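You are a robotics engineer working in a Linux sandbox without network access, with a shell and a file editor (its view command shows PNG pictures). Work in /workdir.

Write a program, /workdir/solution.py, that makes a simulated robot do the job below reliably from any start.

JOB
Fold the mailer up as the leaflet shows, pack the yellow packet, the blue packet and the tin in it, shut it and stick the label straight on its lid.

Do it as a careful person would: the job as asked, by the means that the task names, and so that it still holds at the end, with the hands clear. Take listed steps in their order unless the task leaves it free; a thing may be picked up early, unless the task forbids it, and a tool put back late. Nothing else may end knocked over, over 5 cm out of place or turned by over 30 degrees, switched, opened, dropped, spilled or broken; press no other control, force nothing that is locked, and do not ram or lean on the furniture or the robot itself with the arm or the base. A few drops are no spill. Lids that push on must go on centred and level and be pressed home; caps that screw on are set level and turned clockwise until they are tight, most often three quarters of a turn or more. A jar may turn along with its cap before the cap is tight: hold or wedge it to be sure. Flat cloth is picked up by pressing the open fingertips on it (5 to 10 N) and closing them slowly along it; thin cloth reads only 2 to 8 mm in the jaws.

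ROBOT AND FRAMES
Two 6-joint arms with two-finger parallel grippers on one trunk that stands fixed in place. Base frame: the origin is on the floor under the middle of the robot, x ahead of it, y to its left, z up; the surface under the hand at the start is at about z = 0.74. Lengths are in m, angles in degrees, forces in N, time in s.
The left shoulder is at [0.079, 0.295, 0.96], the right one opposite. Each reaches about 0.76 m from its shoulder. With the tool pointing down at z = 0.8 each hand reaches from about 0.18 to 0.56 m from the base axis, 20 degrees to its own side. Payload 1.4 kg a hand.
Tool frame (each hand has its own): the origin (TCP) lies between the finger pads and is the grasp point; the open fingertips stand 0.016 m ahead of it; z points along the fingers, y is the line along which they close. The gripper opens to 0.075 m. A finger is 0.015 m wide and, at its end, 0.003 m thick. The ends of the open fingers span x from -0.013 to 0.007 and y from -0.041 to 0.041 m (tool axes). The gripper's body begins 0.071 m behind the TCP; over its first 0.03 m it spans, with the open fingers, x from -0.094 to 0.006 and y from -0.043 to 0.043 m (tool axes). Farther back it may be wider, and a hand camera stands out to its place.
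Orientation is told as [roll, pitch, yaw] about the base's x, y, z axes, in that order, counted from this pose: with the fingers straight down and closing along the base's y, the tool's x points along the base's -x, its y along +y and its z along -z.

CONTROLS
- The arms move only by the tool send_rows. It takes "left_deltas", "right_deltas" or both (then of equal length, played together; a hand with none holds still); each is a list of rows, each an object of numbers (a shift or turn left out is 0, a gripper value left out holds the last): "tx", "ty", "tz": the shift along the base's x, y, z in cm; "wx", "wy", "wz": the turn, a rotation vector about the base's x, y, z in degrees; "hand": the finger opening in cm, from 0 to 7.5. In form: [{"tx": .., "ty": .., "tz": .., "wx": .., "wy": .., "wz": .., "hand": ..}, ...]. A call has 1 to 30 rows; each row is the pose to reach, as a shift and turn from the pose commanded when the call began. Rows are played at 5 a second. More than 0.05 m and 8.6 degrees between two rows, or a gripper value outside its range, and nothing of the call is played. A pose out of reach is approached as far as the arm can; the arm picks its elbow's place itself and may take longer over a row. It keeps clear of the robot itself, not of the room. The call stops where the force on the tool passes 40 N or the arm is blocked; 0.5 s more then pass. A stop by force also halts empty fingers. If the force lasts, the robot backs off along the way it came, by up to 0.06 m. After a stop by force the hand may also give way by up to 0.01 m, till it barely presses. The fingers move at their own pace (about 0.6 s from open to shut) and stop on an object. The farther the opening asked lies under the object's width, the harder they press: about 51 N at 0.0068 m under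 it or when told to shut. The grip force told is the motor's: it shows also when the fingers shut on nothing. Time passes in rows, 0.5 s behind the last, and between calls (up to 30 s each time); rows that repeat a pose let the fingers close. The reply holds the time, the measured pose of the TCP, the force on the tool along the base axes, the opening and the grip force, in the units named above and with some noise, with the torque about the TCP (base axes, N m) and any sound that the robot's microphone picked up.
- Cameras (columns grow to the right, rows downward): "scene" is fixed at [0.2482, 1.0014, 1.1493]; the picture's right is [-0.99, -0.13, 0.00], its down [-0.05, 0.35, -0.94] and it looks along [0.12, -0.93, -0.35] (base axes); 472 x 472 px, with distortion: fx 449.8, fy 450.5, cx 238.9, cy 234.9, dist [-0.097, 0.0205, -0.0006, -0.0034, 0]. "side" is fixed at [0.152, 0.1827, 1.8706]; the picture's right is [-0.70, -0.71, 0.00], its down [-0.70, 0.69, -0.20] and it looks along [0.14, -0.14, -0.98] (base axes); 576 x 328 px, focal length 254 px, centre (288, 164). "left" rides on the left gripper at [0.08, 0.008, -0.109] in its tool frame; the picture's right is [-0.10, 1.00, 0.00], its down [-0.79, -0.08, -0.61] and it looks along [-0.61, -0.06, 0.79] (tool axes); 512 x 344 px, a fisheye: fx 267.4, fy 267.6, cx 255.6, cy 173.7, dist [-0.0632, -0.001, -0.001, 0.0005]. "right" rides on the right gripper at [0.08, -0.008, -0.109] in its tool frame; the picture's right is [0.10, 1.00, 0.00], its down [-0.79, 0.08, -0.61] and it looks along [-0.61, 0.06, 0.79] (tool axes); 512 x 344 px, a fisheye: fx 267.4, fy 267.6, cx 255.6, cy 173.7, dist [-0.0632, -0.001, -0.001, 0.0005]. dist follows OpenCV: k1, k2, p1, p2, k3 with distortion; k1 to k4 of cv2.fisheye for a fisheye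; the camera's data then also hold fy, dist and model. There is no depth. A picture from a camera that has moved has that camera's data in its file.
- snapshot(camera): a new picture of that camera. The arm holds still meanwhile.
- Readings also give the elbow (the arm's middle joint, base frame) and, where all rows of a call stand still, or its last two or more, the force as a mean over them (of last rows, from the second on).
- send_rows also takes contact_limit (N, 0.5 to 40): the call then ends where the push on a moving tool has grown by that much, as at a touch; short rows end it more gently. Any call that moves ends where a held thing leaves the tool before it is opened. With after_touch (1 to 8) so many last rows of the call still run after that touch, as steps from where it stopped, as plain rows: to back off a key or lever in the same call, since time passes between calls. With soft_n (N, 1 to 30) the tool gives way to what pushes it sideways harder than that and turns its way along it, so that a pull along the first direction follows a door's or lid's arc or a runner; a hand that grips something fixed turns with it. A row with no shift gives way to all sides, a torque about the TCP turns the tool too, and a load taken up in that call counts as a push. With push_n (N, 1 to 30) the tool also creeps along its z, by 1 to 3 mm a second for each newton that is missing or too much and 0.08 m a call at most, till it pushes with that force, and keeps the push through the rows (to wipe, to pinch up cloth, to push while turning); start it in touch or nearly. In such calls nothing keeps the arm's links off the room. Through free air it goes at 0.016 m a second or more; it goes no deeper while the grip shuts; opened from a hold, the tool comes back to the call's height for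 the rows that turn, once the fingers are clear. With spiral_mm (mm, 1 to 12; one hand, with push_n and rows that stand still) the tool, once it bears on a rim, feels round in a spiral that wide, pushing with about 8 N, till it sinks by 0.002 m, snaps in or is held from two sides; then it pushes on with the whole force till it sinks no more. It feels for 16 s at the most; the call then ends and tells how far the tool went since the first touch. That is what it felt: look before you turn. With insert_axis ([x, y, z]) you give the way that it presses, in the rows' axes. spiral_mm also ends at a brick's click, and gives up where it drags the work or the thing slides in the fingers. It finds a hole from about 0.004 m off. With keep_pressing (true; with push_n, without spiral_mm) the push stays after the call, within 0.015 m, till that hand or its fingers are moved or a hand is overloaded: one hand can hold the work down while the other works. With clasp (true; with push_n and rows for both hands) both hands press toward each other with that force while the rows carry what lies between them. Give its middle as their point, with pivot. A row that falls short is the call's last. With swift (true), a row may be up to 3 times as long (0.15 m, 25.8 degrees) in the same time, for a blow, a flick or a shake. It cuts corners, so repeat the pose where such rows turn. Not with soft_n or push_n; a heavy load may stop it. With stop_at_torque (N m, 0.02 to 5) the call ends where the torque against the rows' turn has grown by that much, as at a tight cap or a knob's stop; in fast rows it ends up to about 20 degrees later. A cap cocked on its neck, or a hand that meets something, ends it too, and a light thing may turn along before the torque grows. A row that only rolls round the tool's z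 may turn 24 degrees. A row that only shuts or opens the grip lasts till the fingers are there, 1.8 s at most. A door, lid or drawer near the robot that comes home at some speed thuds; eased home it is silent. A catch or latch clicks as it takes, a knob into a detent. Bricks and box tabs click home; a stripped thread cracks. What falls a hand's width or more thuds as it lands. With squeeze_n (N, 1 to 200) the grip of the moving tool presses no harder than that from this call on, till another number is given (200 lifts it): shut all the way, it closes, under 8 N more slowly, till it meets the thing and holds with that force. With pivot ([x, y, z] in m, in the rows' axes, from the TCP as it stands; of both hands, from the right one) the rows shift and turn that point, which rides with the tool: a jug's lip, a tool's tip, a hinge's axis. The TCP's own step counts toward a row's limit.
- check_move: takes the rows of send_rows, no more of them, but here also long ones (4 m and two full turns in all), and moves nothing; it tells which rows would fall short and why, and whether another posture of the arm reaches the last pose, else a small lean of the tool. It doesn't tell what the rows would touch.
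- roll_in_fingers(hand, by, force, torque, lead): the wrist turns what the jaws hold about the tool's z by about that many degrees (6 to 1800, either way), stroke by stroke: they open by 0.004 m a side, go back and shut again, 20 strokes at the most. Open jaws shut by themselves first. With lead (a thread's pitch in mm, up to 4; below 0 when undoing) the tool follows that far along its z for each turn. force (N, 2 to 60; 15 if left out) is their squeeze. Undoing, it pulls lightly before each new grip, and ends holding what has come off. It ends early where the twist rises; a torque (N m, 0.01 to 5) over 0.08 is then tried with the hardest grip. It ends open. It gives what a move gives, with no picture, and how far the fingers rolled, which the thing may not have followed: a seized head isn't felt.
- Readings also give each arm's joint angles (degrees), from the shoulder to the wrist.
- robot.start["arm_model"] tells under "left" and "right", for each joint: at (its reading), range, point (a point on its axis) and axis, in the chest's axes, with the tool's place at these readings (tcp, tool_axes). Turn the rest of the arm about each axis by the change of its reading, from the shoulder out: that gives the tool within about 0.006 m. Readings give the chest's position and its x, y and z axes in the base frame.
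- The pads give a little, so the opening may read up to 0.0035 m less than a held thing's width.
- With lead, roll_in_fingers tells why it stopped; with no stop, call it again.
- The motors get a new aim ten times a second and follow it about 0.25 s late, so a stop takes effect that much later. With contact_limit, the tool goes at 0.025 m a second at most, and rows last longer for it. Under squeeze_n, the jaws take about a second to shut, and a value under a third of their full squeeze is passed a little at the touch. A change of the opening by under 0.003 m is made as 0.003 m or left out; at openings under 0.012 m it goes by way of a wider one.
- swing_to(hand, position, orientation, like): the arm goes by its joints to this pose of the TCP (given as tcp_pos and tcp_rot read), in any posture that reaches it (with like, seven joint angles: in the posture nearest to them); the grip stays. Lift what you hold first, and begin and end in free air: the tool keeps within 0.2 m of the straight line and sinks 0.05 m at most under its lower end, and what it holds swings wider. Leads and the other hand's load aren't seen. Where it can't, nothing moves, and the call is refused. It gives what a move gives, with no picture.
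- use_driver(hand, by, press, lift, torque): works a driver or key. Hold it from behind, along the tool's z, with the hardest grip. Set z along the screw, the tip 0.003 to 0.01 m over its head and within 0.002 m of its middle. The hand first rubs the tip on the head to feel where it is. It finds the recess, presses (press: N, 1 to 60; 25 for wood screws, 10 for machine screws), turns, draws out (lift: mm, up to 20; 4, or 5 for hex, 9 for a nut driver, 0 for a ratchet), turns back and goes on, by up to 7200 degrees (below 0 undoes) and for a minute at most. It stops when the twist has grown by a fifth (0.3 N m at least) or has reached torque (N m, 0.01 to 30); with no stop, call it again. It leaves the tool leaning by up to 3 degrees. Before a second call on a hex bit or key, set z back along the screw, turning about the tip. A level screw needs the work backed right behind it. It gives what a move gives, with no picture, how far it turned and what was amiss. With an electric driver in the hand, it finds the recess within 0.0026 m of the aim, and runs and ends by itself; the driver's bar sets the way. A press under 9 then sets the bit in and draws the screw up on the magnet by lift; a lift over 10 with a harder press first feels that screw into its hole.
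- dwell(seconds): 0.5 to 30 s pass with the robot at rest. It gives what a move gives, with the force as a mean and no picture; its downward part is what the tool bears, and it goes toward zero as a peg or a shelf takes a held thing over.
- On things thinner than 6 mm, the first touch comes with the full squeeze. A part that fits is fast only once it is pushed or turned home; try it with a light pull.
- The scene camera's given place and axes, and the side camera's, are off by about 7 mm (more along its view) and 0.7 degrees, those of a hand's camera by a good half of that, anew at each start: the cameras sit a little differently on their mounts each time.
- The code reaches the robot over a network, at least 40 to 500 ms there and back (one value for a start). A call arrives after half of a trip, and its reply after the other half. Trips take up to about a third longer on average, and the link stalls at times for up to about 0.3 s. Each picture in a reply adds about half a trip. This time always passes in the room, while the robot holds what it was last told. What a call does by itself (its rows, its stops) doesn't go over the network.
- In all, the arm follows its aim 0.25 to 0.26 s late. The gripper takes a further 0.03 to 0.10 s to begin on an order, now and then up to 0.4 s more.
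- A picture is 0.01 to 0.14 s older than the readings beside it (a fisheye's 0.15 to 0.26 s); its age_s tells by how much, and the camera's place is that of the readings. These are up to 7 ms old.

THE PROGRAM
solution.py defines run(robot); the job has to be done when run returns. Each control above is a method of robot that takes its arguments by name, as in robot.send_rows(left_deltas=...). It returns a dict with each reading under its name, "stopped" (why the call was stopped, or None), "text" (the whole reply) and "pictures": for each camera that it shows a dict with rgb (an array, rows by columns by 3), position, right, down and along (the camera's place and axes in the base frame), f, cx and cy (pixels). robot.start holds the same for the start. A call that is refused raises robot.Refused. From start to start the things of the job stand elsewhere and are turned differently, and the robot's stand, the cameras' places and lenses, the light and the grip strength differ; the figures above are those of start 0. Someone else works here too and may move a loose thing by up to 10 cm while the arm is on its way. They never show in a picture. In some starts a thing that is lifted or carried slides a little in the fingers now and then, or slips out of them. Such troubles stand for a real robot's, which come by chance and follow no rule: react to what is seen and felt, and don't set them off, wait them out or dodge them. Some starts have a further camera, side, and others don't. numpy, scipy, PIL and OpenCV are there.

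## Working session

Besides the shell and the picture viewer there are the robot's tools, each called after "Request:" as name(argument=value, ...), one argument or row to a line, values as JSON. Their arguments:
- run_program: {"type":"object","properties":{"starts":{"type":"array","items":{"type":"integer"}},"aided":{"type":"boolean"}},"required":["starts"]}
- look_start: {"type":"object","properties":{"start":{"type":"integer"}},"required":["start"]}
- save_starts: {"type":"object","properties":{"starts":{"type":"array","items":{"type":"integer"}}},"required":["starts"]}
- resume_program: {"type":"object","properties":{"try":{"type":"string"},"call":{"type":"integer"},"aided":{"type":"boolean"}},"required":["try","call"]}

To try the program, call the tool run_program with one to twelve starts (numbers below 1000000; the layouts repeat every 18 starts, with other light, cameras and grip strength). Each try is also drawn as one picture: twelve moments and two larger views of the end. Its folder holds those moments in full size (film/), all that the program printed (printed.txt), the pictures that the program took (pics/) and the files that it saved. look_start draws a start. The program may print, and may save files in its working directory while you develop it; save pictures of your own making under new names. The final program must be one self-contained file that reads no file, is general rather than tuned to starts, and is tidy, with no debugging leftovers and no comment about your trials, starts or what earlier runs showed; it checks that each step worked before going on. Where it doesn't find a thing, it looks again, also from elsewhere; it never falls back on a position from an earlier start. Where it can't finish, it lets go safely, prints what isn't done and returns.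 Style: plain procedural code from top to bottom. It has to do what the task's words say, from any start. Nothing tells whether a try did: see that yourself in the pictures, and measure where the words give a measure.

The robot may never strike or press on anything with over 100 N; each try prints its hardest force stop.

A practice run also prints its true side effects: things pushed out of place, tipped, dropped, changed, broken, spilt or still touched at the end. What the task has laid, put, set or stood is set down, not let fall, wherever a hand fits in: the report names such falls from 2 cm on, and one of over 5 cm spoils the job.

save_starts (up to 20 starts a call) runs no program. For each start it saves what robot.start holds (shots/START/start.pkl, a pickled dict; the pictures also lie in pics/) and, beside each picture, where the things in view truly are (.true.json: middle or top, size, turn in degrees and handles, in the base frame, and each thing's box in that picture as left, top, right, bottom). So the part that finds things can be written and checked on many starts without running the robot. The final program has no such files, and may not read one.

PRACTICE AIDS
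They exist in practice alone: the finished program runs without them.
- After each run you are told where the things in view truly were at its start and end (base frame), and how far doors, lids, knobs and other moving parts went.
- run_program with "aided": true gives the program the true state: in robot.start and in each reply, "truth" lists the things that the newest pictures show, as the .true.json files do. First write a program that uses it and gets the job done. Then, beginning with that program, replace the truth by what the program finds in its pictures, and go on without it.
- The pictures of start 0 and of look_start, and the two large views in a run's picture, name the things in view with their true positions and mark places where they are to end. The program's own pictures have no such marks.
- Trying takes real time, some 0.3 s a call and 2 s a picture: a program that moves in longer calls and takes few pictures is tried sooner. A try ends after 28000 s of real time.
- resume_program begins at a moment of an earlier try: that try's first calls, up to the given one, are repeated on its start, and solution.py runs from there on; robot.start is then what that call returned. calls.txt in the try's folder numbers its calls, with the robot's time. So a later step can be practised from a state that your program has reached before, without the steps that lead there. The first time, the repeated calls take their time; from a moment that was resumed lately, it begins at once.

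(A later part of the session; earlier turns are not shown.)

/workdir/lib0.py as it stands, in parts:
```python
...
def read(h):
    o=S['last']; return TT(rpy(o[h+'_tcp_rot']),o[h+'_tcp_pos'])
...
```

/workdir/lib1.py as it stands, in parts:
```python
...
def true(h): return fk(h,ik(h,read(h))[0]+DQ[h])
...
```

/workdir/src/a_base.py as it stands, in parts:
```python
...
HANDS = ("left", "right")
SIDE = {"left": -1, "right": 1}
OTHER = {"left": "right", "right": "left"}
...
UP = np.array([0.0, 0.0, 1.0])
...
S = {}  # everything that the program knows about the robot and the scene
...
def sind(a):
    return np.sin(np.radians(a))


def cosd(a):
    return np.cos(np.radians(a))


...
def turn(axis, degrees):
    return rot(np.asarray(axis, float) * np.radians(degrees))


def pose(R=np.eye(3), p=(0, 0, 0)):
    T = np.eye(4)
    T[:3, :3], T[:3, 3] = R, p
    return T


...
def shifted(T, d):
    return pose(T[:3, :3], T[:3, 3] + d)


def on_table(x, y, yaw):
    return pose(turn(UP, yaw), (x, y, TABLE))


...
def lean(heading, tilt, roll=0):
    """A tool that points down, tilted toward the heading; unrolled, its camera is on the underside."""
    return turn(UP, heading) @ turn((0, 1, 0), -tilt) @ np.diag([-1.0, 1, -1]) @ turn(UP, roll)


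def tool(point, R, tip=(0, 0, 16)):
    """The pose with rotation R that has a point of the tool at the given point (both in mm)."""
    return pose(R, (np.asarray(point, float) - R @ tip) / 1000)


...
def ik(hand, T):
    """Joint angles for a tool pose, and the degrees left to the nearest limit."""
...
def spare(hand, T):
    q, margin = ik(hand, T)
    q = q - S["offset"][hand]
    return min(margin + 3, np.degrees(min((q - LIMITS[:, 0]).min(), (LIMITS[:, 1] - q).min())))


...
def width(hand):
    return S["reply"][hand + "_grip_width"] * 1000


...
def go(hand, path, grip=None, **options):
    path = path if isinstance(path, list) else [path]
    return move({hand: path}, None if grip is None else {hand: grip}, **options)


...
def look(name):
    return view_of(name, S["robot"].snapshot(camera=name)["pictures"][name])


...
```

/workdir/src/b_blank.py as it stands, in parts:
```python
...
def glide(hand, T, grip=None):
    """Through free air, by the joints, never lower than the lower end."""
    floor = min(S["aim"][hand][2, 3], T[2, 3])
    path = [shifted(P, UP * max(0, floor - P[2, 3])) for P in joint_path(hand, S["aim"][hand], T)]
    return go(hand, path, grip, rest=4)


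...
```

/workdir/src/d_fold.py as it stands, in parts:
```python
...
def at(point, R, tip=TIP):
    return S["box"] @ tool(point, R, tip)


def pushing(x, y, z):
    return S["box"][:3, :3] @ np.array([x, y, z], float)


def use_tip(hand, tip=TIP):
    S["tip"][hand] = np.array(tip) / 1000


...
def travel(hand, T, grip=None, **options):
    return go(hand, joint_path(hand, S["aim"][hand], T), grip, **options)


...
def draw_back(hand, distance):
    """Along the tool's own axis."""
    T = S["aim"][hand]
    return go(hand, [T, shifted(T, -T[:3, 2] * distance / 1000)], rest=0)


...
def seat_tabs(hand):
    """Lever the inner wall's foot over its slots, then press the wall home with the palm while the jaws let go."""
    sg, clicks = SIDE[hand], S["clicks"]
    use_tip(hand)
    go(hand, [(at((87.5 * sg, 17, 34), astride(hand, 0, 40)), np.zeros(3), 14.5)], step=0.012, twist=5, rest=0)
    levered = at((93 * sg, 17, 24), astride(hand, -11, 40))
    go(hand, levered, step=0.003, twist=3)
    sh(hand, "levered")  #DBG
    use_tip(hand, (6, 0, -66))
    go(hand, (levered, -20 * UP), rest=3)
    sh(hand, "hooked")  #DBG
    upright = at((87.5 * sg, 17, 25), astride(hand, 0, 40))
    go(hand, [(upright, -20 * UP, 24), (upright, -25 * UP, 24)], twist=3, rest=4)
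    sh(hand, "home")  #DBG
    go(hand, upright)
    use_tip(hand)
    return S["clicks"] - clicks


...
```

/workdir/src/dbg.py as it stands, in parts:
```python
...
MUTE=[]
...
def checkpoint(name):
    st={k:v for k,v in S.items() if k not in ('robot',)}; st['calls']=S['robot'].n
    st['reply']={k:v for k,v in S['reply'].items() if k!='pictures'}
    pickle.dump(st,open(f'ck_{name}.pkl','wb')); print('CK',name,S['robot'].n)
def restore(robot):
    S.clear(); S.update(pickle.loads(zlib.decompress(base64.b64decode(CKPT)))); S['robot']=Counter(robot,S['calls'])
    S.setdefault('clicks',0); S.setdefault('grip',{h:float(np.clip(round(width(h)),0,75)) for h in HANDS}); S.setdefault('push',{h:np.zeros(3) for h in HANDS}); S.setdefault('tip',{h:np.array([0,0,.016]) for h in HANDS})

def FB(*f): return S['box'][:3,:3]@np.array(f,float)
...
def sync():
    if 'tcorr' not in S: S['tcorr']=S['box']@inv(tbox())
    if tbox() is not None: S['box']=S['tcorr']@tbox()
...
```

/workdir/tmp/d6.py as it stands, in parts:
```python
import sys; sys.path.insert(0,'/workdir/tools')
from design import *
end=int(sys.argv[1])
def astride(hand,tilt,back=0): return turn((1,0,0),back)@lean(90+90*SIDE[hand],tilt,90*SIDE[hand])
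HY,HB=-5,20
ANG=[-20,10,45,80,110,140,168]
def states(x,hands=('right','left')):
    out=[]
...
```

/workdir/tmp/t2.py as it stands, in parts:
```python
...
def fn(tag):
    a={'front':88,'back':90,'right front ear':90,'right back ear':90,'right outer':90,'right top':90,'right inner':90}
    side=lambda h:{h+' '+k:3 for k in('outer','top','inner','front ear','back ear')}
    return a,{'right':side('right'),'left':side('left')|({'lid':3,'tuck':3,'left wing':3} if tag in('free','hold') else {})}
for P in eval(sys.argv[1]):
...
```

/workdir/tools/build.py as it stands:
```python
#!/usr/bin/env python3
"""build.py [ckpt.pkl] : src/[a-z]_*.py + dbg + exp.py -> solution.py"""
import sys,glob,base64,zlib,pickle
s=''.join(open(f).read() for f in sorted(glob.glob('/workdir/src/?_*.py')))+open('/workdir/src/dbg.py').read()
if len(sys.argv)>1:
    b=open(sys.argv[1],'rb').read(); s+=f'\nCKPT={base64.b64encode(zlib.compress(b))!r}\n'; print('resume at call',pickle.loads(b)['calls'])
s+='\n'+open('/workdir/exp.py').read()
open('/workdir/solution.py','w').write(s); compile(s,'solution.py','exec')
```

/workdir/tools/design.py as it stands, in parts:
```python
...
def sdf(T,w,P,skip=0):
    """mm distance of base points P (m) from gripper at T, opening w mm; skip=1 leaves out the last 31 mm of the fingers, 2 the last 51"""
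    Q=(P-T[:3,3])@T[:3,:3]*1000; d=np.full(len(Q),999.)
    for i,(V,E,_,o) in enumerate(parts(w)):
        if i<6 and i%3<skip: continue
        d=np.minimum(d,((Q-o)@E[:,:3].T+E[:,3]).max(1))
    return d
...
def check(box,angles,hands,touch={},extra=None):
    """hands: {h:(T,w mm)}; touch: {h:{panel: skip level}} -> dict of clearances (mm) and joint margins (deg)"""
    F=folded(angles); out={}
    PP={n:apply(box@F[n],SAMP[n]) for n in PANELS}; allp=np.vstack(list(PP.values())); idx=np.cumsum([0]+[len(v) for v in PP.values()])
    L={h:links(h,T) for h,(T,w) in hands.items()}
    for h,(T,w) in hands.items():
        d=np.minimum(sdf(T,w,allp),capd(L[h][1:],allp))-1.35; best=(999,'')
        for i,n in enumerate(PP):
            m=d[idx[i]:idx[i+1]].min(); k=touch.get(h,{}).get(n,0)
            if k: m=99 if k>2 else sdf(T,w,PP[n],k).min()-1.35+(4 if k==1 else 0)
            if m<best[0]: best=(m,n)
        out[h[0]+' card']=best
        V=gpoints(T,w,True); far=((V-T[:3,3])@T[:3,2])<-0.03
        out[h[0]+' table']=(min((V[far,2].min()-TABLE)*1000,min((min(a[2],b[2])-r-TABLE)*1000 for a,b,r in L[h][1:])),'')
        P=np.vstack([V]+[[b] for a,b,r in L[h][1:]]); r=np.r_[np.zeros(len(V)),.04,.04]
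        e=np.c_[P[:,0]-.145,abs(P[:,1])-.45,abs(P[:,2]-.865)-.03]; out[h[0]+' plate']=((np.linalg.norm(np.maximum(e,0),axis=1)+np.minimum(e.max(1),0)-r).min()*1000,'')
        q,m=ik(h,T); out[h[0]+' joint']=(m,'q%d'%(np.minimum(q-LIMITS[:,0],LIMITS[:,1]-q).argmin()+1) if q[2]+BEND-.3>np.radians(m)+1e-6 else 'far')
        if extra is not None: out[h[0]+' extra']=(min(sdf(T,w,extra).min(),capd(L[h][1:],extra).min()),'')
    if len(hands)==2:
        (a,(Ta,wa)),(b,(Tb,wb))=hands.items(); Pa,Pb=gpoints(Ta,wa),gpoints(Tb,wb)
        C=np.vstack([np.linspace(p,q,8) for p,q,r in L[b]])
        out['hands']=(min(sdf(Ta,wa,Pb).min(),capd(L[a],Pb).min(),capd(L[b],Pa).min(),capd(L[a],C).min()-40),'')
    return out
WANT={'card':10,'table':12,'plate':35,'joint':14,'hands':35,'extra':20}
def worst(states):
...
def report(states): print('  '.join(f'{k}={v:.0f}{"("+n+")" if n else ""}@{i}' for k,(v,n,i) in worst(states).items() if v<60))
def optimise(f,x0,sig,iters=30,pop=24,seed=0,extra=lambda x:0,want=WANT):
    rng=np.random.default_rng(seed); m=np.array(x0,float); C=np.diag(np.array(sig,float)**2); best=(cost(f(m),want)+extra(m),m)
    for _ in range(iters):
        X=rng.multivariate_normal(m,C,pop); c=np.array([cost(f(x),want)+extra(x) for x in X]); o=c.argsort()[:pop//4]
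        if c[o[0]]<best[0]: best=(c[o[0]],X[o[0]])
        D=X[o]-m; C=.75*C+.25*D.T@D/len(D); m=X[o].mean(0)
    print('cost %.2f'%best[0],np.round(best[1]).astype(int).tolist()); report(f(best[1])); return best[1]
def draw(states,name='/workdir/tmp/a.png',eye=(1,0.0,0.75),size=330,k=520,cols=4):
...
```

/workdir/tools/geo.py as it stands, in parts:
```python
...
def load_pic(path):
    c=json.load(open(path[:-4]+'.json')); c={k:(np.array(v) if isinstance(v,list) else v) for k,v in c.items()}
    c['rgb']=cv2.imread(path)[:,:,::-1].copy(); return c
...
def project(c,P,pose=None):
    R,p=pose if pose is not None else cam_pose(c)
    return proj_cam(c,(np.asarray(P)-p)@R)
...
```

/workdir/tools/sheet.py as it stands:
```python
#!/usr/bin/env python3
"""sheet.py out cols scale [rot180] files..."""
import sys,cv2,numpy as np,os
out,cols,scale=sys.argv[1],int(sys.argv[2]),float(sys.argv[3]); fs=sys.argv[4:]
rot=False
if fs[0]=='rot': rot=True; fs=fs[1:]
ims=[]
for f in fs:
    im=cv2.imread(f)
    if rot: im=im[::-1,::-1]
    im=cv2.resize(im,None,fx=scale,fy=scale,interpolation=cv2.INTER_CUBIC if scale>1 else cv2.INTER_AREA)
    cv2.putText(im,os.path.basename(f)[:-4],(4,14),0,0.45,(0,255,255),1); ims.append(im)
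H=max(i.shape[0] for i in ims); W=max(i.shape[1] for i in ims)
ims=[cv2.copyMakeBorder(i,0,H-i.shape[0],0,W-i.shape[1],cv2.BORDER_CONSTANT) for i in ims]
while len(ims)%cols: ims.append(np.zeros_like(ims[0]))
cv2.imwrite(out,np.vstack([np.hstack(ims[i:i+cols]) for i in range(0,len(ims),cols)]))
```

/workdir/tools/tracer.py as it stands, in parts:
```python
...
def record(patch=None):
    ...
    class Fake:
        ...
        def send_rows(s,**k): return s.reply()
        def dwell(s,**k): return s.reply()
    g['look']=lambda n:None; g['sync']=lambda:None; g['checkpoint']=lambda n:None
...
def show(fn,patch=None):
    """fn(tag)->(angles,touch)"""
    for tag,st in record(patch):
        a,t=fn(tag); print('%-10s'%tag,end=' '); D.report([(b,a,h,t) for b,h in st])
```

```bash
cd /workdir
sed -i 's/go(hand, (levered, -20 \* UP), rest=3)/go(hand, (levered, pushing(-1.5 * sg, 0, -20)), rest=3)/; s/\[(upright, -20 \* UP, 24), (upright, -25 \* UP, 24)\]/[(upright, pushing(-2.5 * sg, 0, -load), 24) for load in (20, 24)]/' src/d_fold.py
cat tools/geo.py | head -40; cat > tmp/g1.py <<'E'
import sys; sys.path.insert(0,'/workdir/tools')
from design import *
import json,glob
for s in range(18):
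    T={}
    for f in glob.glob(f'/workdir/shots/{s}/**/*.true.json',recursive=True):
        j=json.load(open(f)); j=j['things'] if isinstance(j,dict) else j
        for t in j:
            if t['name'] in('packet','tin','label','mailer'): T[(t['name'],tuple(t['centre']))]=t
    out=[]
    for (n,c),t in sorted(T.items()):
        if n in('label','mailer'): out.append('%s %.2f %.2f %d'%(n[0].upper(),c[0],c[1],t['yaw'])); continue
        best=[]
        for hand in HANDS:
          for fl in (0,180):
            for tilt in range(-60,61,5):
              for side in (-10,-5,0,5,10):
                for sh in (-20,0,20):
                    R=turn(UP,t['yaw']+fl)@turn((1,0,0),side)@lean(0,tilt)
                    P=tool(np.array(c)*1000+turn(UP,t['yaw'])@(sh,0,-4),R)
                    m=ik(hand,P)[1]
                    if m>6 and tilt>-35: best.append((abs(tilt)+3*abs(side)+abs(sh)/2,tilt,side,sh,hand[0]))
        out.append('%s %.2f %.2f %4d %s %s'%(n[0],c[0],c[1],t['yaw'],t['size'],min(best)[1:] if best else 'NONE'))
    print(s,' | '.join(out).replace('[0.116, 0.046, 0.016] ',''))
E
python3 tmp/g1.py
```

```text
import numpy as np, cv2, json, pickle, glob
from scipy.spatial.transform import Rotation as Rot
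def load_pic(path):
    c=json.load(open(path[:-4]+'.json')); c={k:(np.array(v) if isinstance(v,list) else v) for k,v in c.items()}
    c['rgb']=cv2.imread(path)[:,:,::-1].copy(); return c
def cam_pose(c):
    R=np.stack([c['right'],c['down'],c['along']],1); U,_,V=np.linalg.svd(R); return U@V,np.array(c['position'],float)
def proj_cam(c,P):
    x,y,z=P[...,0],P[...,1],P[...,2]; fx=c['f']; fy=c.get('fy',fx); m=c.get('model')
    if m=='fisheye':
        r=np.hypot(x,y)+1e-12; t=np.arctan2(r,z); k=c['dist']; t2=t*t
        s=t*(1+t2*(k[0]+t2*(k[1]+t2*(k[2]+t2*k[3]))))/r; u,v=x*s,y*s
    else:
        z=np.maximum(z,1e-6); u,v=x/z,y/z
        if m=='radial':
            k1,k2,p1,p2,k3=c['dist']; r2=u*u+v*v; s=1+r2*(k1+r2*(k2+r2*k3))
            u,v=u*s+2*p1*u*v+p2*(r2+2*u*u),v*s+p1*(r2+2*v*v)+2*p2*u*v
    return np.stack([fx*u+c['cx'],fy*v+c['cy']],-1)
def project(c,P,pose=None):
    R,p=pose if pose is not None else cam_pose(c)
    return proj_cam(c,(np.asarray(P)-p)@R)
def Rz(d): return Rot.from_euler('z',d,degrees=True).as_matrix()
def truth(s):
    th={}
    for f in glob.glob(f'/workdir/shots/{s}/pics/*.true.json'):
        for x in json.load(open(f))['things']:
            n=x['name']
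            if n=='packet' and n in th and th[n]['centre']!=x['centre']: n='packet2'
            th[n]=x
    return th
0 L 0.35 -0.38 -119 | M 0.37 -0.06 -26 | p 0.32 0.22   11 (0, 0, 0, 'l') | p 0.37 0.46 -127 (0, 0, 0, 'l') | t 0.53 0.39  108 (0, 0, 0, 'l')
1 L 0.47 -0.42 -124 | M 0.43 -0.02 129 | p 0.50 0.41  -64 (0, 0, 0, 'l') | p 0.57 0.23   47 (10, 0, 0, 'l') | t 0.38 0.41   82 (0, 0, 0, 'l')
2 L 0.41 -0.34 -126 | M 0.48 -0.04 144 | p 0.41 0.21   30 (0, 0, 0, 'l') | p 0.45 0.38 -130 (0, 0, 0, 'l') | t 0.60 0.39  175 (20, 0, 0, 'l')
3 L 0.47 -0.39 -78 | M 0.44 -0.02 -92 | p 0.44 0.34 -122 (0, 0, 0, 'l') | p 0.65 0.35  132 (40, 0, 0, 'l') | t 0.70 0.22  -32 (45, 0, 0, 'l')
4 L 0.45 -0.41 -76 | M 0.36 -0.09 -80 | p 0.36 0.33  -72 (0, 0, 0, 'l') | p 0.59 0.21  -60 (15, 0, 0, 'l') | t 0.66 0.33 -164 (30, 0, 0, 'l')
5 L 0.27 -0.32 -97 | M 0.40 -0.00 6 | p 0.33 0.41   55 (0, 0, 0, 'l') | p 0.56 0.31  127 (5, 0, 0, 'l') | t 0.49 0.50  121 (0, 0, 0, 'l')
6 L 0.51 -0.34 -91 | M 0.41 -0.07 -80 | p 0.38 0.32  112 (0, 0, 0, 'l') | p 0.49 0.28  -97 (0, 0, 0, 'l') | t 0.55 0.14 -142 (10, 0, 0, 'l')
7 L 0.26 -0.34 -97 | M 0.32 0.10 -121 | p 0.28 0.44   44 (0, 0, 0, 'l') | p 0.41 0.45  -63 (0, 0, 0, 'l') | t 0.60 0.26 -149 (15, 0, 0, 'l')
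8 L 0.32 -0.35 -78 | M 0.43 0.02 -66 | p 0.39 0.35  107 (0, 0, 0, 'l') | p 0.66 0.41  -53 (-20, -10, 0, 'l') | t 0.64 0.30   -7 (25, 0, 0, 'l')
9 L 0.37 -0.20 -118 | M 0.43 0.13 149 | p 0.36 0.47   77 (0, 0, 0, 'l') | p 0.58 0.33  157 (10, 0, 0, 'l') | t 0.52 0.55   32 (15, 0, 0, 'l')
10 L 0.27 -0.29 -102 | M 0.32 0.04 -89 | p 0.43 0.46 -149 (0, 0, 0, 'l') | p 0.55 0.33 -162 (5, 0, 0, 'l') | t 0.57 0.24  177 (10, 0, 0, 'l')
11 L 0.47 -0.32 -115 | M 0.53 -0.01 61 | p 0.49 0.35   68 (0, 0, 0, 'l') | p 0.71 0.33   73 NONE | t 0.68 0.49   86 NONE
12 L 0.42 -0.37 -119 | M 0.48 0.09 94 | p 0.34 0.30   53 (0, 0, 0, 'l') | p 0.61 0.45  -10 (25, 0, 0, 'l') | t 0.61 0.37   -1 (20, 0, 0, 'l')
13 L 0.40 -0.28 -112 | M 0.48 0.05 -42 | p 0.34 0.41   53 (0, 0, 0, 'l') | p 0.45 0.47  -72 (0, 0, 0, 'l') | t 0.64 0.40 -127 (35, 0, 0, 'l')
14 L 0.44 -0.36 -119 | M 0.45 -0.05 -71 | p 0.45 0.27  -93 (0, 0, 0, 'l') | p 0.61 0.38    1 (20, 0, 0, 'l') | t 0.64 0.27  -78 (-5, -10, 0, 'l')
15 L 0.57 -0.30 -123 | M 0.49 0.02 -130 | p 0.34 0.18  168 (0, 0, 0, 'l') | p 0.42 0.36  127 (0, 0, 0, 'l') | t 0.60 0.30   10 (15, 0, 0, 'l')
16 L 0.42 -0.23 -127 | M 0.34 0.12 -55 | p 0.31 0.43  106 (0, 0, 0, 'l') | p 0.40 0.48  -99 (0, 0, 0, 'l') | t 0.53 0.42   35 (0, 0, 0, 'l')
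17 L 0.53 -0.32 -107 | M 0.54 0.04 66 | p 0.37 0.50   88 (0, 0, 0, 'l') | p 0.50 0.53   57 (5, 0, 0, 'l') | t 0.67 0.39   80 NONE
```

```bash
cd /workdir; ls shots/*/pics/*side.png | wc -l; python3 tools/sheet.py tmp/a.png 3 0.75 $(ls shots/*/pics/*side.png | head -9); python3 tools/sheet.py tmp/b.png 6 0.5 $(for i in $(seq 0 17); do ls shots/$i/pics/*scene.png; done)
```

```text
18
```

View /workdir/tmp/a.png

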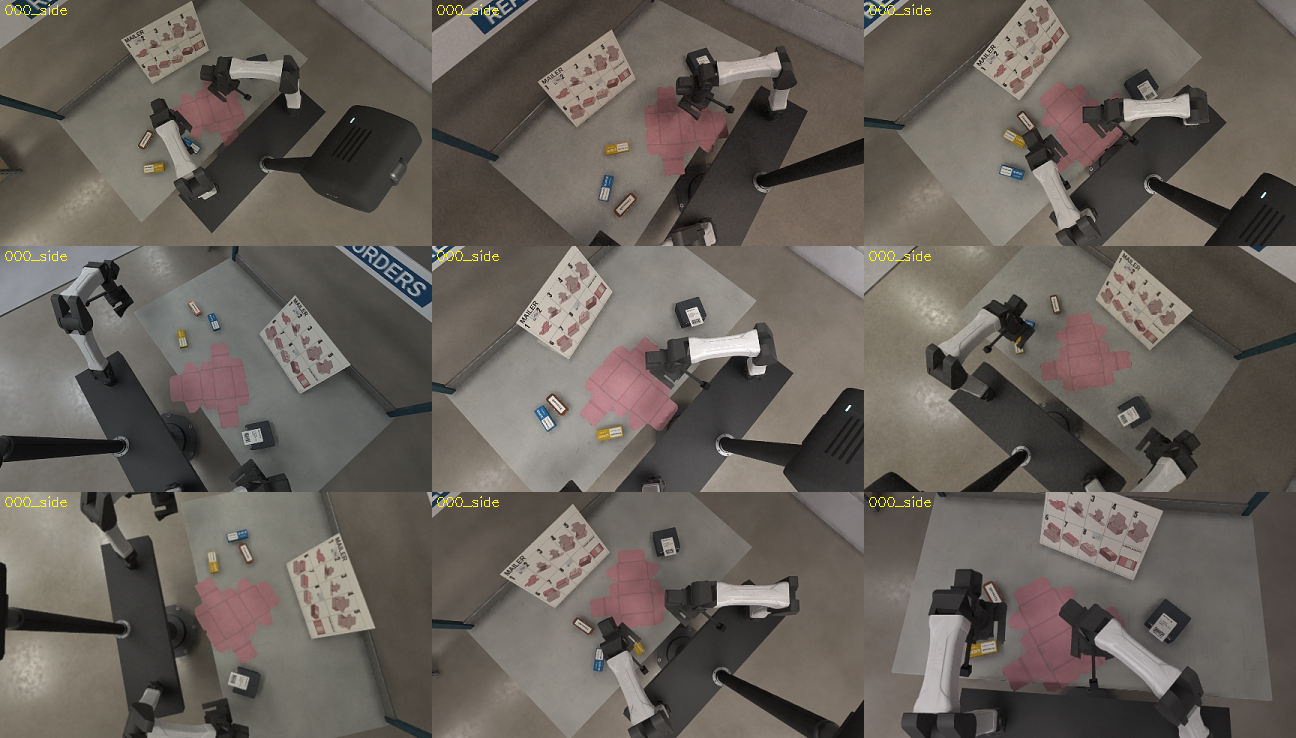

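View /workdir/tmp/b.png

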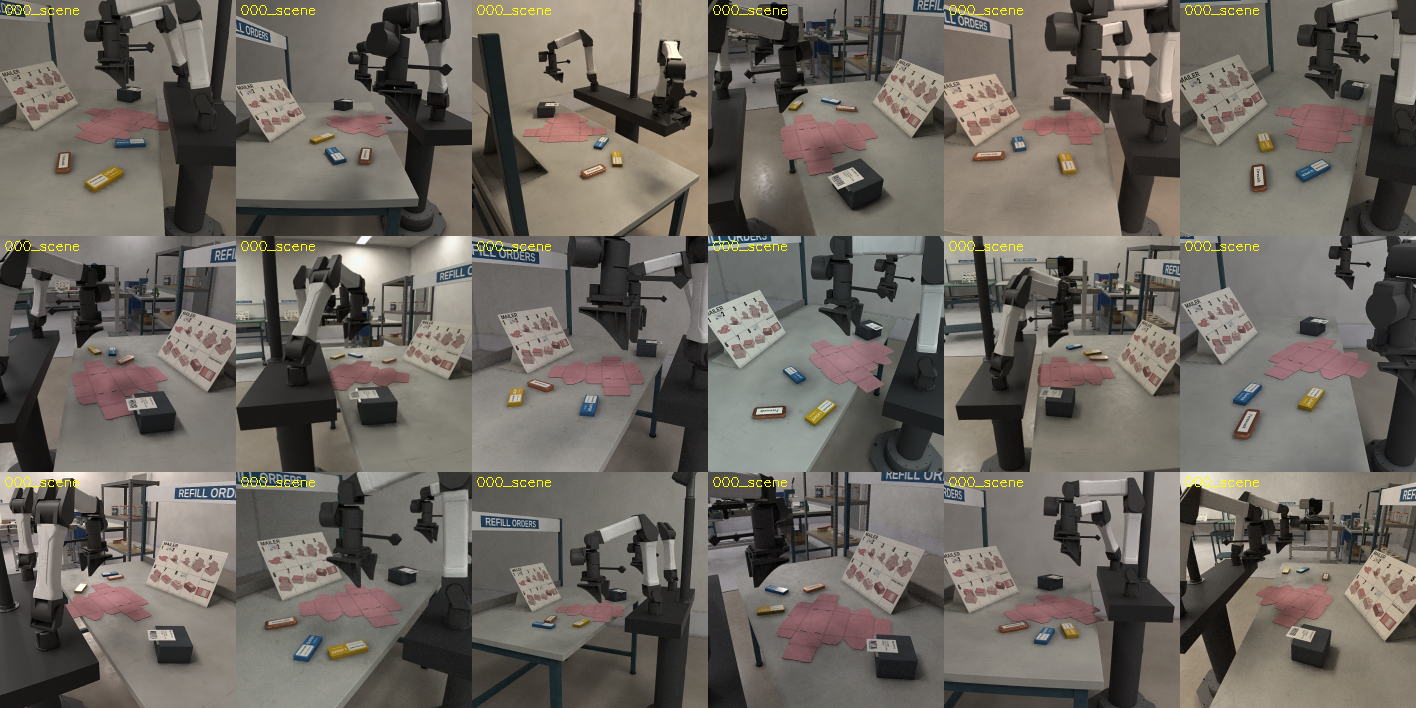

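```bash
cd /workdir; cat > tmp/g2.py <<'E'
import sys; sys.path.insert(0,'/workdir/tools')
from geo import *
ims=[]
xs=np.arange(1.1,0.1,-.005); ys=np.arange(1.0,-.1,-.005)
G=np.stack(np.meshgrid(xs,ys,[.74],indexing='ij'),-1)[:,:,0]
for s in range(18):
    c=load_pic(glob.glob(f'shots/{s}/pics/*side.png')[0]); p=project(c,G).astype(np.float32)
    im=cv2.remap(c['rgb'],p[...,0],p[...,1],cv2.INTER_LINEAR)[:,:,::-1].copy()
    for y in (.8,.7,.6,.5): cv2.line(im,(int((1-y)/.005),0),(int((1-y)/.005),12),(0,255,255)); cv2.line(im,(int((1-y)/.005),130),(int((1-y)/.005),142),(0,255,255))
    cv2.putText(im,str(s),(2,14),0,.5,(0,255,0)); ims.append(im)
cv2.imwrite('tmp/a.png',np.vstack([np.hstack(ims[i:i+6]) for i in (0,6,12)]))
E
python3 tmp/g2.py
```

```text
(no output)
```

View /workdir/tmp/a.png

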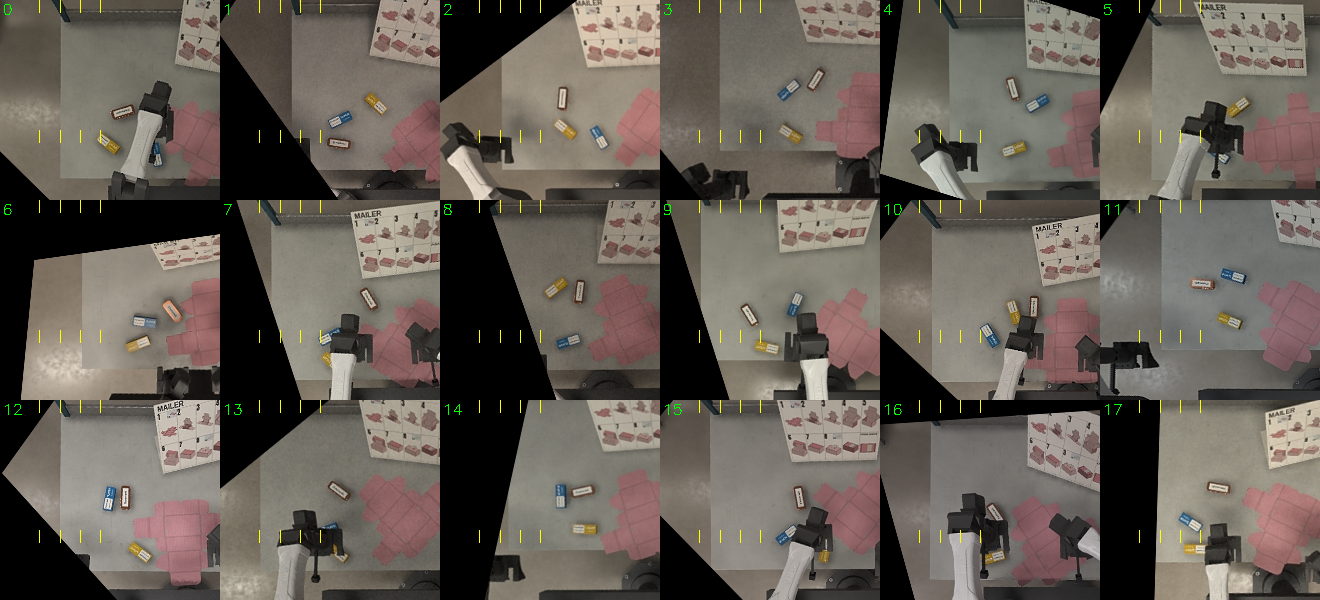

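```bash
cd /workdir
python3 - <<'E'
s=open('tools/design.py').read()
s=s.replace("            if k: m=99","            if k==.5:\n                sel=((PP[n]-T[:3,3])@T[:3,2])<0.003; m=sdf(T,w,PP[n][sel]).min()-1.35+7 if sel.any() else 99\n            elif k: m=99")
s=s.replace("'plate':35","'plate':42").replace("'hands':35","'hands':55")
s+='''
def astride(hand,tilt,back=0): return turn((1,0,0),back)@lean(90+90*SIDE[hand],tilt,90*SIDE[hand])
SHELL={'front':89,'back':89.5}|{h+' '+k:90 for h in HANDS for k in('front ear','back ear','outer','top','inner')}
'''
open('tools/design.py','w').write(s)
E
cat > tmp/d7.py <<'E'
import sys; sys.path.insert(0,'/workdir/tools')
from design import *
box=on_table(.40,.116,-84); mode=sys.argv[1]
def lidhold(x): return (box@tool((x[0],54,x[1]),lean(0,x[2],180)),3)
LH=(-72,140,55)
def tuck(x):
    out=[]
    for a in (-12,20,55,90,115,140):
        h,t,ro=(np.interp(a,[-12,70,140],x[3*i:3*i+3]) for i in range(3)); r=50
        p=(x[9],54-r*sind(a)+5*cosd(a),179+r*cosd(a)+5*sind(a))
        out.append((box,SHELL|{'tuck':max(a,0)},{'right':(box@tool(p,lean(180+h,t,ro)),0),'left':lidhold(x[10:13])},{'right':{'tuck':.5},'left':{'lid':3,'left wing':3}}))
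    return out
def wing(x,hands=HANDS):
    out=[]
    for hand in hands:
        sg=SIDE[hand]
        hold=lidhold(LH) if sg>0 else (box@tool((x[13],-55,x[14]),lean(180,x[15],0)),3)
        for a in (-18,10,45,80,110,140,162):
            h,t,z,ro=(np.interp(a,[-18,80,162],x[3*i:3*i+3]) for i in range(4)); r=x[12]
            p=(sg*(79.3+r*cosd(a)+5*sind(a)),54-r*sind(a)+5*cosd(a),z)
            A=SHELL|{'tuck':75,hand+' wing':max(a,0)}|({'right wing':90} if sg<0 else {})
            out.append((box,A,{hand:(box@tool(p,lean(90+sg*(90+h),t,ro*sg)),0),OTHER[hand]:hold},{hand:{hand+' wing':.5},OTHER[hand]:{'lid':3,'left wing':3} if sg>0 else {'front':3}}))
    return out
sm=lambda x,ii:4e-5*sum(np.diff(x[3*i:3*i+3])@np.diff(x[3*i:3*i+3]) for i in ii)
if mode=='tuck':
    x=optimise(tuck,[10,-10,-35, 40,45,60, 30,30,30, 40,-72,140,55],[12]*3+[8]*3+[25]*3+[8,4,6,8],extra=lambda x:sm(x,(0,1,2))+.01*max(0,x[9]-50)**2+.01*max(0,-70-x[10])**2+.01*max(0,x[11]-150)**2,iters=30)
    draw(tuck(x)[::2]+tuck(x)[-1:],name='/workdir/tmp/e1.png',eye=(-1,-.4,.5))
else:
    x=optimise(wing,eval(sys.argv[2]),[12]*3+[8]*3+[5]*3+[20]*3+[2,5,3,6],extra=lambda x:sm(x,(0,1,3))+.01*(x[12]-47)**2+.01*sum(max(0,abs(z-131)-10)**2 for z in x[6:9])+.01*max(0,x[14]-54)**2,iters=24)
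    for h in HANDS: report(wing(x,(h,)))
    draw(wing(x)[::2],name='/workdir/tmp/e2.png',eye=(-1,0,.6))
E
(timeout 550 python3 tmp/d7.py tuck > tmp/o1.txt 2>&1 &) ; timeout 550 python3 tmp/d7.py wing "[10,-20,-45, 35,60,75, 135,132,128, 30,30,30, 47, 45,50,25]"; cat tmp/o1.txt
```

```text
cost 1.28 [8, 4, -39, 52, 61, 77, 136, 122, 141, 2, 41, 91, 45, 41, 58, 11]
l card=7(left wing)@1  l joint=14(q6)@0  r card=7(right wing)@8  r joint=27(far)@7  hands=25@5
l card=7(left wing)@1  l joint=14(q6)@0  r card=11(right wing)@0  r joint=37(q4)@0  hands=25@5
r card=7(right wing)@1  r joint=27(far)@0  l card=23(tuck)@0  l joint=33(q5)@0
cost 0.08 [9, 16, 1, 62, 49, 39, -7, -11, -10, 38, -66, 126, 54]
r card=9(tuck)@1  r joint=14(far)@0  l card=11(tuck)@5  l joint=34(q5)@0
```

```bash
cd /workdir; cat > tmp/d8.py <<'E'
import sys; sys.path.insert(0,'/workdir/tools')
from design import *
box=on_table(.40,.116,-84)
def geo(phi,tau,rl,rt):
    u=np.array([-sind(phi),cosd(phi)]); n=np.array([cosd(phi),sind(phi)]); H=np.array([54,74.5]); C=H+104.6*u
    v=np.array([-sind(phi+tau),cosd(phi+tau)]); m=np.array([cosd(phi+tau),sind(phi+tau)])
    return C-rl*u+1.5*n, C+rt*v+1.5*m, C+66*v
def pinch(phi,tau,rl,rt,x,side,roll):
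    a,b,_=geo(phi,tau,rl,rt); d=a-b; w=np.linalg.norm(d); tilt=np.degrees(np.arctan2(d[1],d[0]))
    R=turn((1,0,0),tilt)@lean(0,side,roll)
    return box@tool((x,*(a+b)/2),R),w,tilt
for rl,rt in ((30,38),(20,40),(25,45)):
  for side,roll in ((0,0),(20,0),(35,0),(20,180)):
    print('rl,rt',rl,rt,'side',side,roll)
    for phi in (0,20,40,52,60):
        T,w,tilt=pinch(phi,117,rl,rt,-10,side,roll)
        print('  phi',phi,'w %.0f tilt %.0f'%(w,tilt),geo(phi,117,rl,rt)[2],end=' '); report([(box,SHELL|{'lid':phi,'tuck':117,'left wing':90,'right wing':90},{'left':(T,w)},{'left':{'lid':.5,'tuck':.5}})])
E
(timeout 550 python3 tmp/d8.py > tmp/o1.txt 2>&1 &) ; timeout 550 python3 tmp/d7.py wing "[8,0,-39, 52,61,77, 136,126,135, 2,41,85, 45, 25,54,55]"; head -26 tmp/o1.txt
```

```text
cost 5.56 [9, 9, -47, 52, 61, 72, 136, 127, 136, 1, 41, 71, 47, 33, 51, 48]
l card=8(left wing)@1  l joint=11(q6)@0  r card=2(right wing)@0  r table=54@0  r joint=26(far)@7  hands=55@6
l card=8(left wing)@1  l joint=11(q6)@0  r card=2(right wing)@0  r table=54@0  r joint=51(q5)@0  hands=55@6
r card=8(right wing)@1  r joint=26(far)@0  l card=23(tuck)@0  l joint=33(q5)@0
rl,rt 30 38 side 0 0
  phi 0 w 39 tilt -21 [ -4.8 149.1] l card=11(lid)@0  l joint=-26(q4)@0
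  phi 20 w 39 tilt -1 [-26.8 124.5] l card=11(lid)@0  l joint=19(q4)@0
  phi 40 w 39 tilt 19 [-39.   93.9] l card=11(lid)@0  l joint=48(q4)@0
  phi 52 w 39 tilt 31 [-41.   74.1] l card=11(lid)@0  l joint=53(q3)@0
  phi 60 w 39 tilt 39 [-40.   60.9] l card=12(lid)@0  l joint=45(q3)@0
rl,rt 30 38 side 20 0
  phi 0 w 39 tilt -21 [ -4.8 149.1] l card=11(lid)@0  l joint=-4(q4)@0
  phi 20 w 39 tilt -1 [-26.8 124.5] l card=11(lid)@0  l joint=34(q4)@0
  phi 40 w 39 tilt 19 [-39.   93.9] l card=11(lid)@0  l joint=52(q3)@0
  phi 52 w 39 tilt 31 [-41.   74.1] l card=11(lid)@0  l joint=37(q3)@0
  phi 60 w 39 tilt 39 [-40.   60.9] l card=12(lid)@0  l joint=28(q3)@0
rl,rt 30 38 side 35 0
  phi 0 w 39 tilt -21 [ -4.8 149.1] l card=11(lid)@0  l joint=9(q4)@0
  phi 20 w 39 tilt -1 [-26.8 124.5] l card=11(lid)@0  l joint=44(q4)@0
  phi 40 w 39 tilt 19 [-39.   93.9] l card=11(lid)@0  l joint=43(q3)@0
  phi 52 w 39 tilt 31 [-41.   74.1] l card=11(lid)@0  l joint=28(q3)@0
  phi 60 w 39 tilt 39 [-40.   60.9] l card=12(lid)@0  l joint=19(q3)@0
rl,rt 30 38 side 20 180
  phi 0 w 39 tilt -21 [ -4.8 149.1] l card=9(left wing)@0  l joint=6(q4)@0
  phi 20 w 39 tilt -1 [-26.8 124.5] l card=9(left wing)@0  l joint=9(q6)@0
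  phi 40 w 39 tilt 19 [-39.   93.9] l card=10(left wing)@0  l joint=7(q6)@0
  phi 52 w 39 tilt 31 [-41.   74.1] l card=10(left wing)@0  l joint=6(q6)@0
  phi 60 w 39 tilt 39 [-40.   60.9] l card=10(left wing)@0  l joint=6(q6)@0
rl,rt 20 40 side 0 0
  phi 0 w 38 tilt -5 [ -4.8 149.1] l card=7(lid)@0  l joint=7(q4)@0
```

```bash
cd /workdir; cat > src/e_lid.py <<'E'


# ---------------------------------------------------------------- packing and shutting

GOOD = np.array([116.0, 46, 16])


def good_grasp(place, tilt):
    """The left tool astride a good that lies at this place, tilted along its length."""
    return place @ tool((0, 0, 3.5 + 6 * sind(tilt)), lean(0, tilt))


def pick_good(place, tilt):
    grasp = good_grasp(place, tilt)
    use_tip("left")
    glide("left", shifted(grasp, UP * 0.05), 66)
    go("left", [shifted(grasp, UP * 0.015), grasp], step=0.008)
    go("left", grasp, 0, squeeze_n=25)
    sh("left", "picked")  #DBG
    go("left", shifted(grasp, UP * 0.035), step=0.012)
    return abs(width("left") - 45) < 4


def pack_good(place, layer):
    options = [(tilt, place @ pose(turn(UP, flip))) for tilt in range(18, 46, 4) for flip in (0, 180)]
    tilt, place = next((t, p) for t, p in options if min(spare("left", shifted(good_grasp(p, t), UP * z)) for z in (0, 0.05)) > 10)
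    pick_good(place, tilt)

    def held(x, z):
        return good_grasp(S["box"] @ pose(p=(x / 1000, 0, z / 1000)), tilt)

    floor = 3 + layer * GOOD[2]
    glide("left", held(-175, 35))
    go("left", [held(-175, 92), held(0, 92)], rest=1)
    go("left", held(0, floor + 10), step=0.015, rest=0)
    go("left", [held(0, floor), (held(0, floor), -3 * UP)], step=0.003)
    sh("left", "set")  #DBG
    go("left", held(0, floor), 54)
    go("left", [held(0, 92), held(-175, 92)], rest=0)
    sh("left", "packed")  #DBG


def hold_wing():
    """The left hand takes the upright lid by its faces, reaching over the flat wing."""
    grasp = at((-66, 54, 126), lean(0, 54, 180))
    use_tip("left")
    travel("left", shifted(grasp, -grasp[:3, 2] * 0.095), 60, rest=0)
    go("left", grasp, step=0.02)
    go("left", [(grasp, np.zeros(3), w) for w in (40, 20, 10, 0)], squeeze_n=200)
    go("left", (grasp, -4 * UP))
    sh("left", "lid")  #DBG


def fold_tuck():
    use_tip("right")

    def place(angle, push=0):
        heading, tilt = (np.interp(angle, (-12, 70, 140), row) for row in ((189, 192, 178), (62, 50, 42)))
        along, across = np.array([0, -sind(angle), cosd(angle)]), np.array([0, cosd(angle), sind(angle)])
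        return at((38, 54, 179) + 50 * along + 5 * across, lean(heading, tilt, -10)), pushing(*(-push * across))

    start = place(-18)[0]
    travel("right", shifted(start, pushing(0.09, 0, 0.02)), 0, rest=0)
    go("right", start, step=0.02, rest=0)
    go("right", [place(a, 2.5) for a in (0, 20, 45, 70, 95, 115, 138)], step=0.012, rest=4)
    sh("right", "tuck")  #DBG
    go("right", [place(a) for a in (115, 90, 60)] + [shifted(place(60)[0], pushing(0.11, 0, 0.03))], step=0.015, rest=0)
    sh("right", "tucked")  #DBG


def fold_wing(hand):
    sg = SIDE[hand]
    use_tip(hand)

    def place(angle, push=0):
        heading, tilt, roll, z = (np.interp(angle, (-18, 80, 162), row) for row in ((8, 5, -42), (52, 61, 75), (5, 41, 80), (136, 126, 136)))
        along, across = np.array([sg * cosd(angle), -sind(angle), 0]), np.array([sg * sind(angle), cosd(angle), 0])
        return at((79.3 * sg, 54, z) + 46 * along + 5 * across, lean(90 + sg * (90 + heading), tilt, roll * sg)), pushing(*(-push * across))

    start = place(-22)[0]
    go(hand, [shifted(start, pushing(0.07 * sg, -0.04, 0.05)), shifted(start, pushing(0.05 * sg, 0, 0.03)), start], 0, step=0.025, rest=0)
    go(hand, [place(a, 1.8) for a in (0, 25, 50, 80, 110, 140, 162)], step=0.012, rest=8)
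    sh(hand, "wing")  #DBG
    go(hand, [place(a) for a in (140, 110, 78)], step=0.012, rest=0)
    go(hand, shifted(place(78)[0], pushing(0.06 * sg, 0, 0.01)), rest=0)
    sh(hand, "winged")  #DBG


def shut_lid():
    """Pinch the tuck flap toward the lid, lead its edge in behind the front wall, and push the lid home."""
    hand = "left"
    use_tip(hand)

    def on_lid(angle, distance):
        return np.array([-10, 54 - distance * sind(angle) + 1.5 * cosd(angle), 74.5 + distance * cosd(angle) + 1.5 * sind(angle)])

    def place(angle, tilt, opening, load=1.0, lift=0):
        R = turn((1, 0, 0), tilt) @ lean(0, 24)
        along, across = np.array([0, -sind(angle), cosd(angle)]), np.array([0, cosd(angle), sind(angle)])
        return at(on_lid(angle, 75) + UP * lift, R, (0, opening / 2, 16)), pushing(*(-load * (1.5 * across + 2 * along))), opening

    travel(hand, place(-9, 0, 62, 0, 90)[0], 62, rest=0)
    go(hand, place(-9, 0, 62, 0, 50), step=0.02, rest=0)
    go(hand, place(-6, 0, 60, 0.3), step=0.01)
    sh(hand, "over")  #DBG
    for angle, tilt, opening in ((3, 0, 48), (20, 0, 39), (40, 19, 39), (50, 29, 39), (60, 39, 39)):
        go(hand, place(angle, tilt, opening), step=0.01, twist=4)
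        sh(hand, "shut %d" % angle)  #DBG
    for angle, tilt, opening in ((64, 39, 60), (72, 36, 75), (82, 33, 75), (90, 30, 75)):
        T = place(angle, tilt, opening)[0]
        go(hand, (T, pushing(0, -2.5 * cosd(angle), -2.5 * sind(angle)), opening), step=0.006, twist=4)
        sh(hand, "shut %d" % angle)  #DBG
    go(hand, (T, -6 * UP), rest=5)
    sh(hand, "pressed")  #DBG
    go(hand, [T, shifted(T, UP * 0.06)], step=0.006)
    sh(hand, "shut")  #DBG
E
cat > exp.py <<'E'
def run(robot):
    restore(robot); robot=S['robot']; sync(); MUTE.extend(['ear','outer','inner','wall top'])
    go('left',S['aim']['left'],40); draw_back('left',80)
    go('left',at((-190,-20,130),lean(0,20)),rest=0); look('scene'); S['truth']=S['robot'].snapshot(camera='side').get('truth',S['truth']); sync()
    goods=[(.32,.433,40),(.563,.312,127),(.487,.504,121)]
    for i,g in enumerate(goods):
        pack_good(on_table(*g),i); sync()
    print([(t['centre'],t['yaw'],t['tilt']) for t in S['truth'] if t['name'] in('tin','packet')])
    checkpoint('packed')
    hold_wing(); sync(); fold_tuck(); checkpoint('tuck'); fold_wing('right'); checkpoint('rwing')
    grasp=at((30,-55,51),lean(180,50)); use_tip('right')
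    travel('right',shifted(grasp,UP*.05-grasp[:3,2]*.02),30,rest=0); go('right',grasp,step=.02); go('right',grasp,0); go('right',(grasp,-4*UP)); sh('right','front')
    go('left',S['aim']['left'],40); draw_back('left',105); sync()
    fold_wing('left'); checkpoint('lwing')
    go('right',grasp,30); go('right',[shifted(grasp,UP*.04-grasp[:3,2]*.03),shifted(grasp,UP*.05+FB(.13,0,0))],rest=0); sync()
    go('left',shifted(S['aim']['left'],UP*.11),rest=0)
    shut_lid(); look('scene')
E
python3 tools/build.py runs/053_start5/ck_seated.pkl; sed -i 's/        def dwell(s,\*\*k): return s.reply()/        def dwell(s,**k): return s.reply()\n        def snapshot(s,**k): return {}/' tools/tracer.py; sed -i 's/^    def dwell(s,\*\*k): return s.reply()/    def dwell(s,**k): return s.reply()\n    def snapshot(s,**k): return {}/' tools/dry.py; python3 tools/dry.py
cat > tmp/t3.py <<'E'
import sys; sys.path.insert(0,'/workdir/tools')
from tracer import *
a=dict(D.SHELL); n=[0]
def fn(tag):
    t={'left':{},'right':{}}
    if tag in('lid','tuck','tucked') or (tag in('wing','winged','front') and 'right wing' not in a) or tag=='front': t['left']|={'lid':3,'left wing':3}
    if tag in('tuck','tucked'): t['right']['tuck']=3
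    if tag in('wing','winged'):
        a['tuck']=75; h='left' if 'right wing' in a else 'right'; t[h][h+' wing']=3; t['right']['front']=3
        if tag=='winged': a[h+' wing']=90
    if tag=='front': t['right']['front']=3
    if tag.startswith(('over','shut','pressed')):
        t['left']|={'lid':3,'tuck':3}; t['right']['front']=3
        if ' ' in tag: a['lid']=int(tag.split()[1]); a['tuck']=117 if a['lid']<70 else 90
    return dict(a),t
show(fn)
E
python3 tmp/t3.py
```

```text
resume at call 217
limits: 32 ['#DBG limit right [ 22.  58.  28.  87.  40. -75.]', '#DBG limit right [ 22.  60.  24.  90.  37. -80.]'] ['#DBG limit left [ -4.  29.  74.  89.  46. -72.]'] {'left': -9, 'right': -14}
picked     l card=4(left top)@0  l table=50@0  l plate=41@5  l joint=28(q3)@6  r card=42(lid)@0  r joint=52(q4)@0
set        l card=-0(left wing)@19  l table=55@38  l plate=47@3  l joint=35(q6)@24  r card=42(lid)@0  r joint=52(q4)@0  hands=44@33
packed     l card=4(lid)@0  l table=55@0  l joint=35(q6)@14  r card=42(lid)@0  r joint=52(q4)@0  hands=44@5
picked     l card=-6(left wing)@4  l table=52@13  l joint=31(far)@10  r card=42(lid)@0  r joint=52(q4)@0
set        l card=-15(left wing)@9  l joint=33(far)@1  r card=42(lid)@0  r joint=52(q4)@0  hands=44@25
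packed     l card=4(lid)@0  l joint=35(q6)@13  r card=42(lid)@0  r joint=52(q4)@0  hands=44@4
picked     l card=11(left wing)@0  l table=52@39  l joint=20(q6)@39  r card=42(lid)@0  r joint=52(q4)@0
set        l card=-9(left wing)@35  l joint=20(q6)@0  r card=42(lid)@0  r joint=52(q4)@0  hands=44@50
packed     l card=5(lid)@0  l joint=35(q6)@12  r card=42(lid)@0  r joint=52(q4)@0  hands=44@3
lid        l card=29(tuck)@10  l joint=19(q4)@30  r card=42(lid)@0  r joint=52(q4)@0
tuck       l card=30(tuck)@0  l joint=31(q6)@0  r card=18(lid)@39  r joint=-17(far)@24
tucked     l card=30(tuck)@0  l joint=31(q6)@0  r card=26(lid)@0  r joint=7(q4)@10
wing       l card=30(tuck)@0  l joint=31(q6)@0  r card=13(lid)@27  r joint=6(far)@6
winged     l card=30(tuck)@0  l joint=31(q6)@0  r card=15(lid)@0  r joint=27(q5)@14
front      l card=30(tuck)@0  l joint=31(q6)@0  r card=-2(right wing)@5  r table=49@11  r joint=30(q5)@0
wing       l card=13(lid)@54  l joint=-5(q4)@24  r card=2(right wing)@0  r table=49@0  r joint=48(q5)@0  hands=59@52
winged     l card=15(lid)@0  l joint=12(q4)@14  r card=2(right wing)@0  r table=49@0  r joint=48(q5)@0  hands=59@1
over       l card=33(left wing)@22  l joint=-10(q4)@16  r card=2(right wing)@0  r table=49@0  r joint=40(q5)@11
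shut 3     l card=47(left wing)@0  l joint=36(q4)@0  r joint=40(q5)@0
shut 20    l card=48(left wing)@0  l joint=39(q4)@0  r joint=40(q5)@0
shut 40    l card=39(front)@2  l joint=49(q4)@0  r joint=40(q5)@0
shut 50    l card=29(front)@1  l joint=37(q3)@1  r joint=40(q5)@0
shut 60    l card=16(front)@1  l joint=26(q3)@1  r joint=40(q5)@0
shut 64    l card=3(front)@0  l joint=24(q3)@0  r joint=40(q5)@0
shut 72    l card=15(front)@0  l joint=23(q3)@0  r joint=40(q5)@0
shut 82    l card=19(front)@0  l joint=24(q3)@0  r joint=40(q5)@0
shut 90    l card=22(front)@0  l joint=26(q3)@0  r joint=40(q5)@0
pressed    l card=22(front)@0  l joint=26(q3)@0  r joint=40(q5)@0
shut       l card=19(front)@2  l joint=26(q3)@0  r joint=40(q5)@0
```

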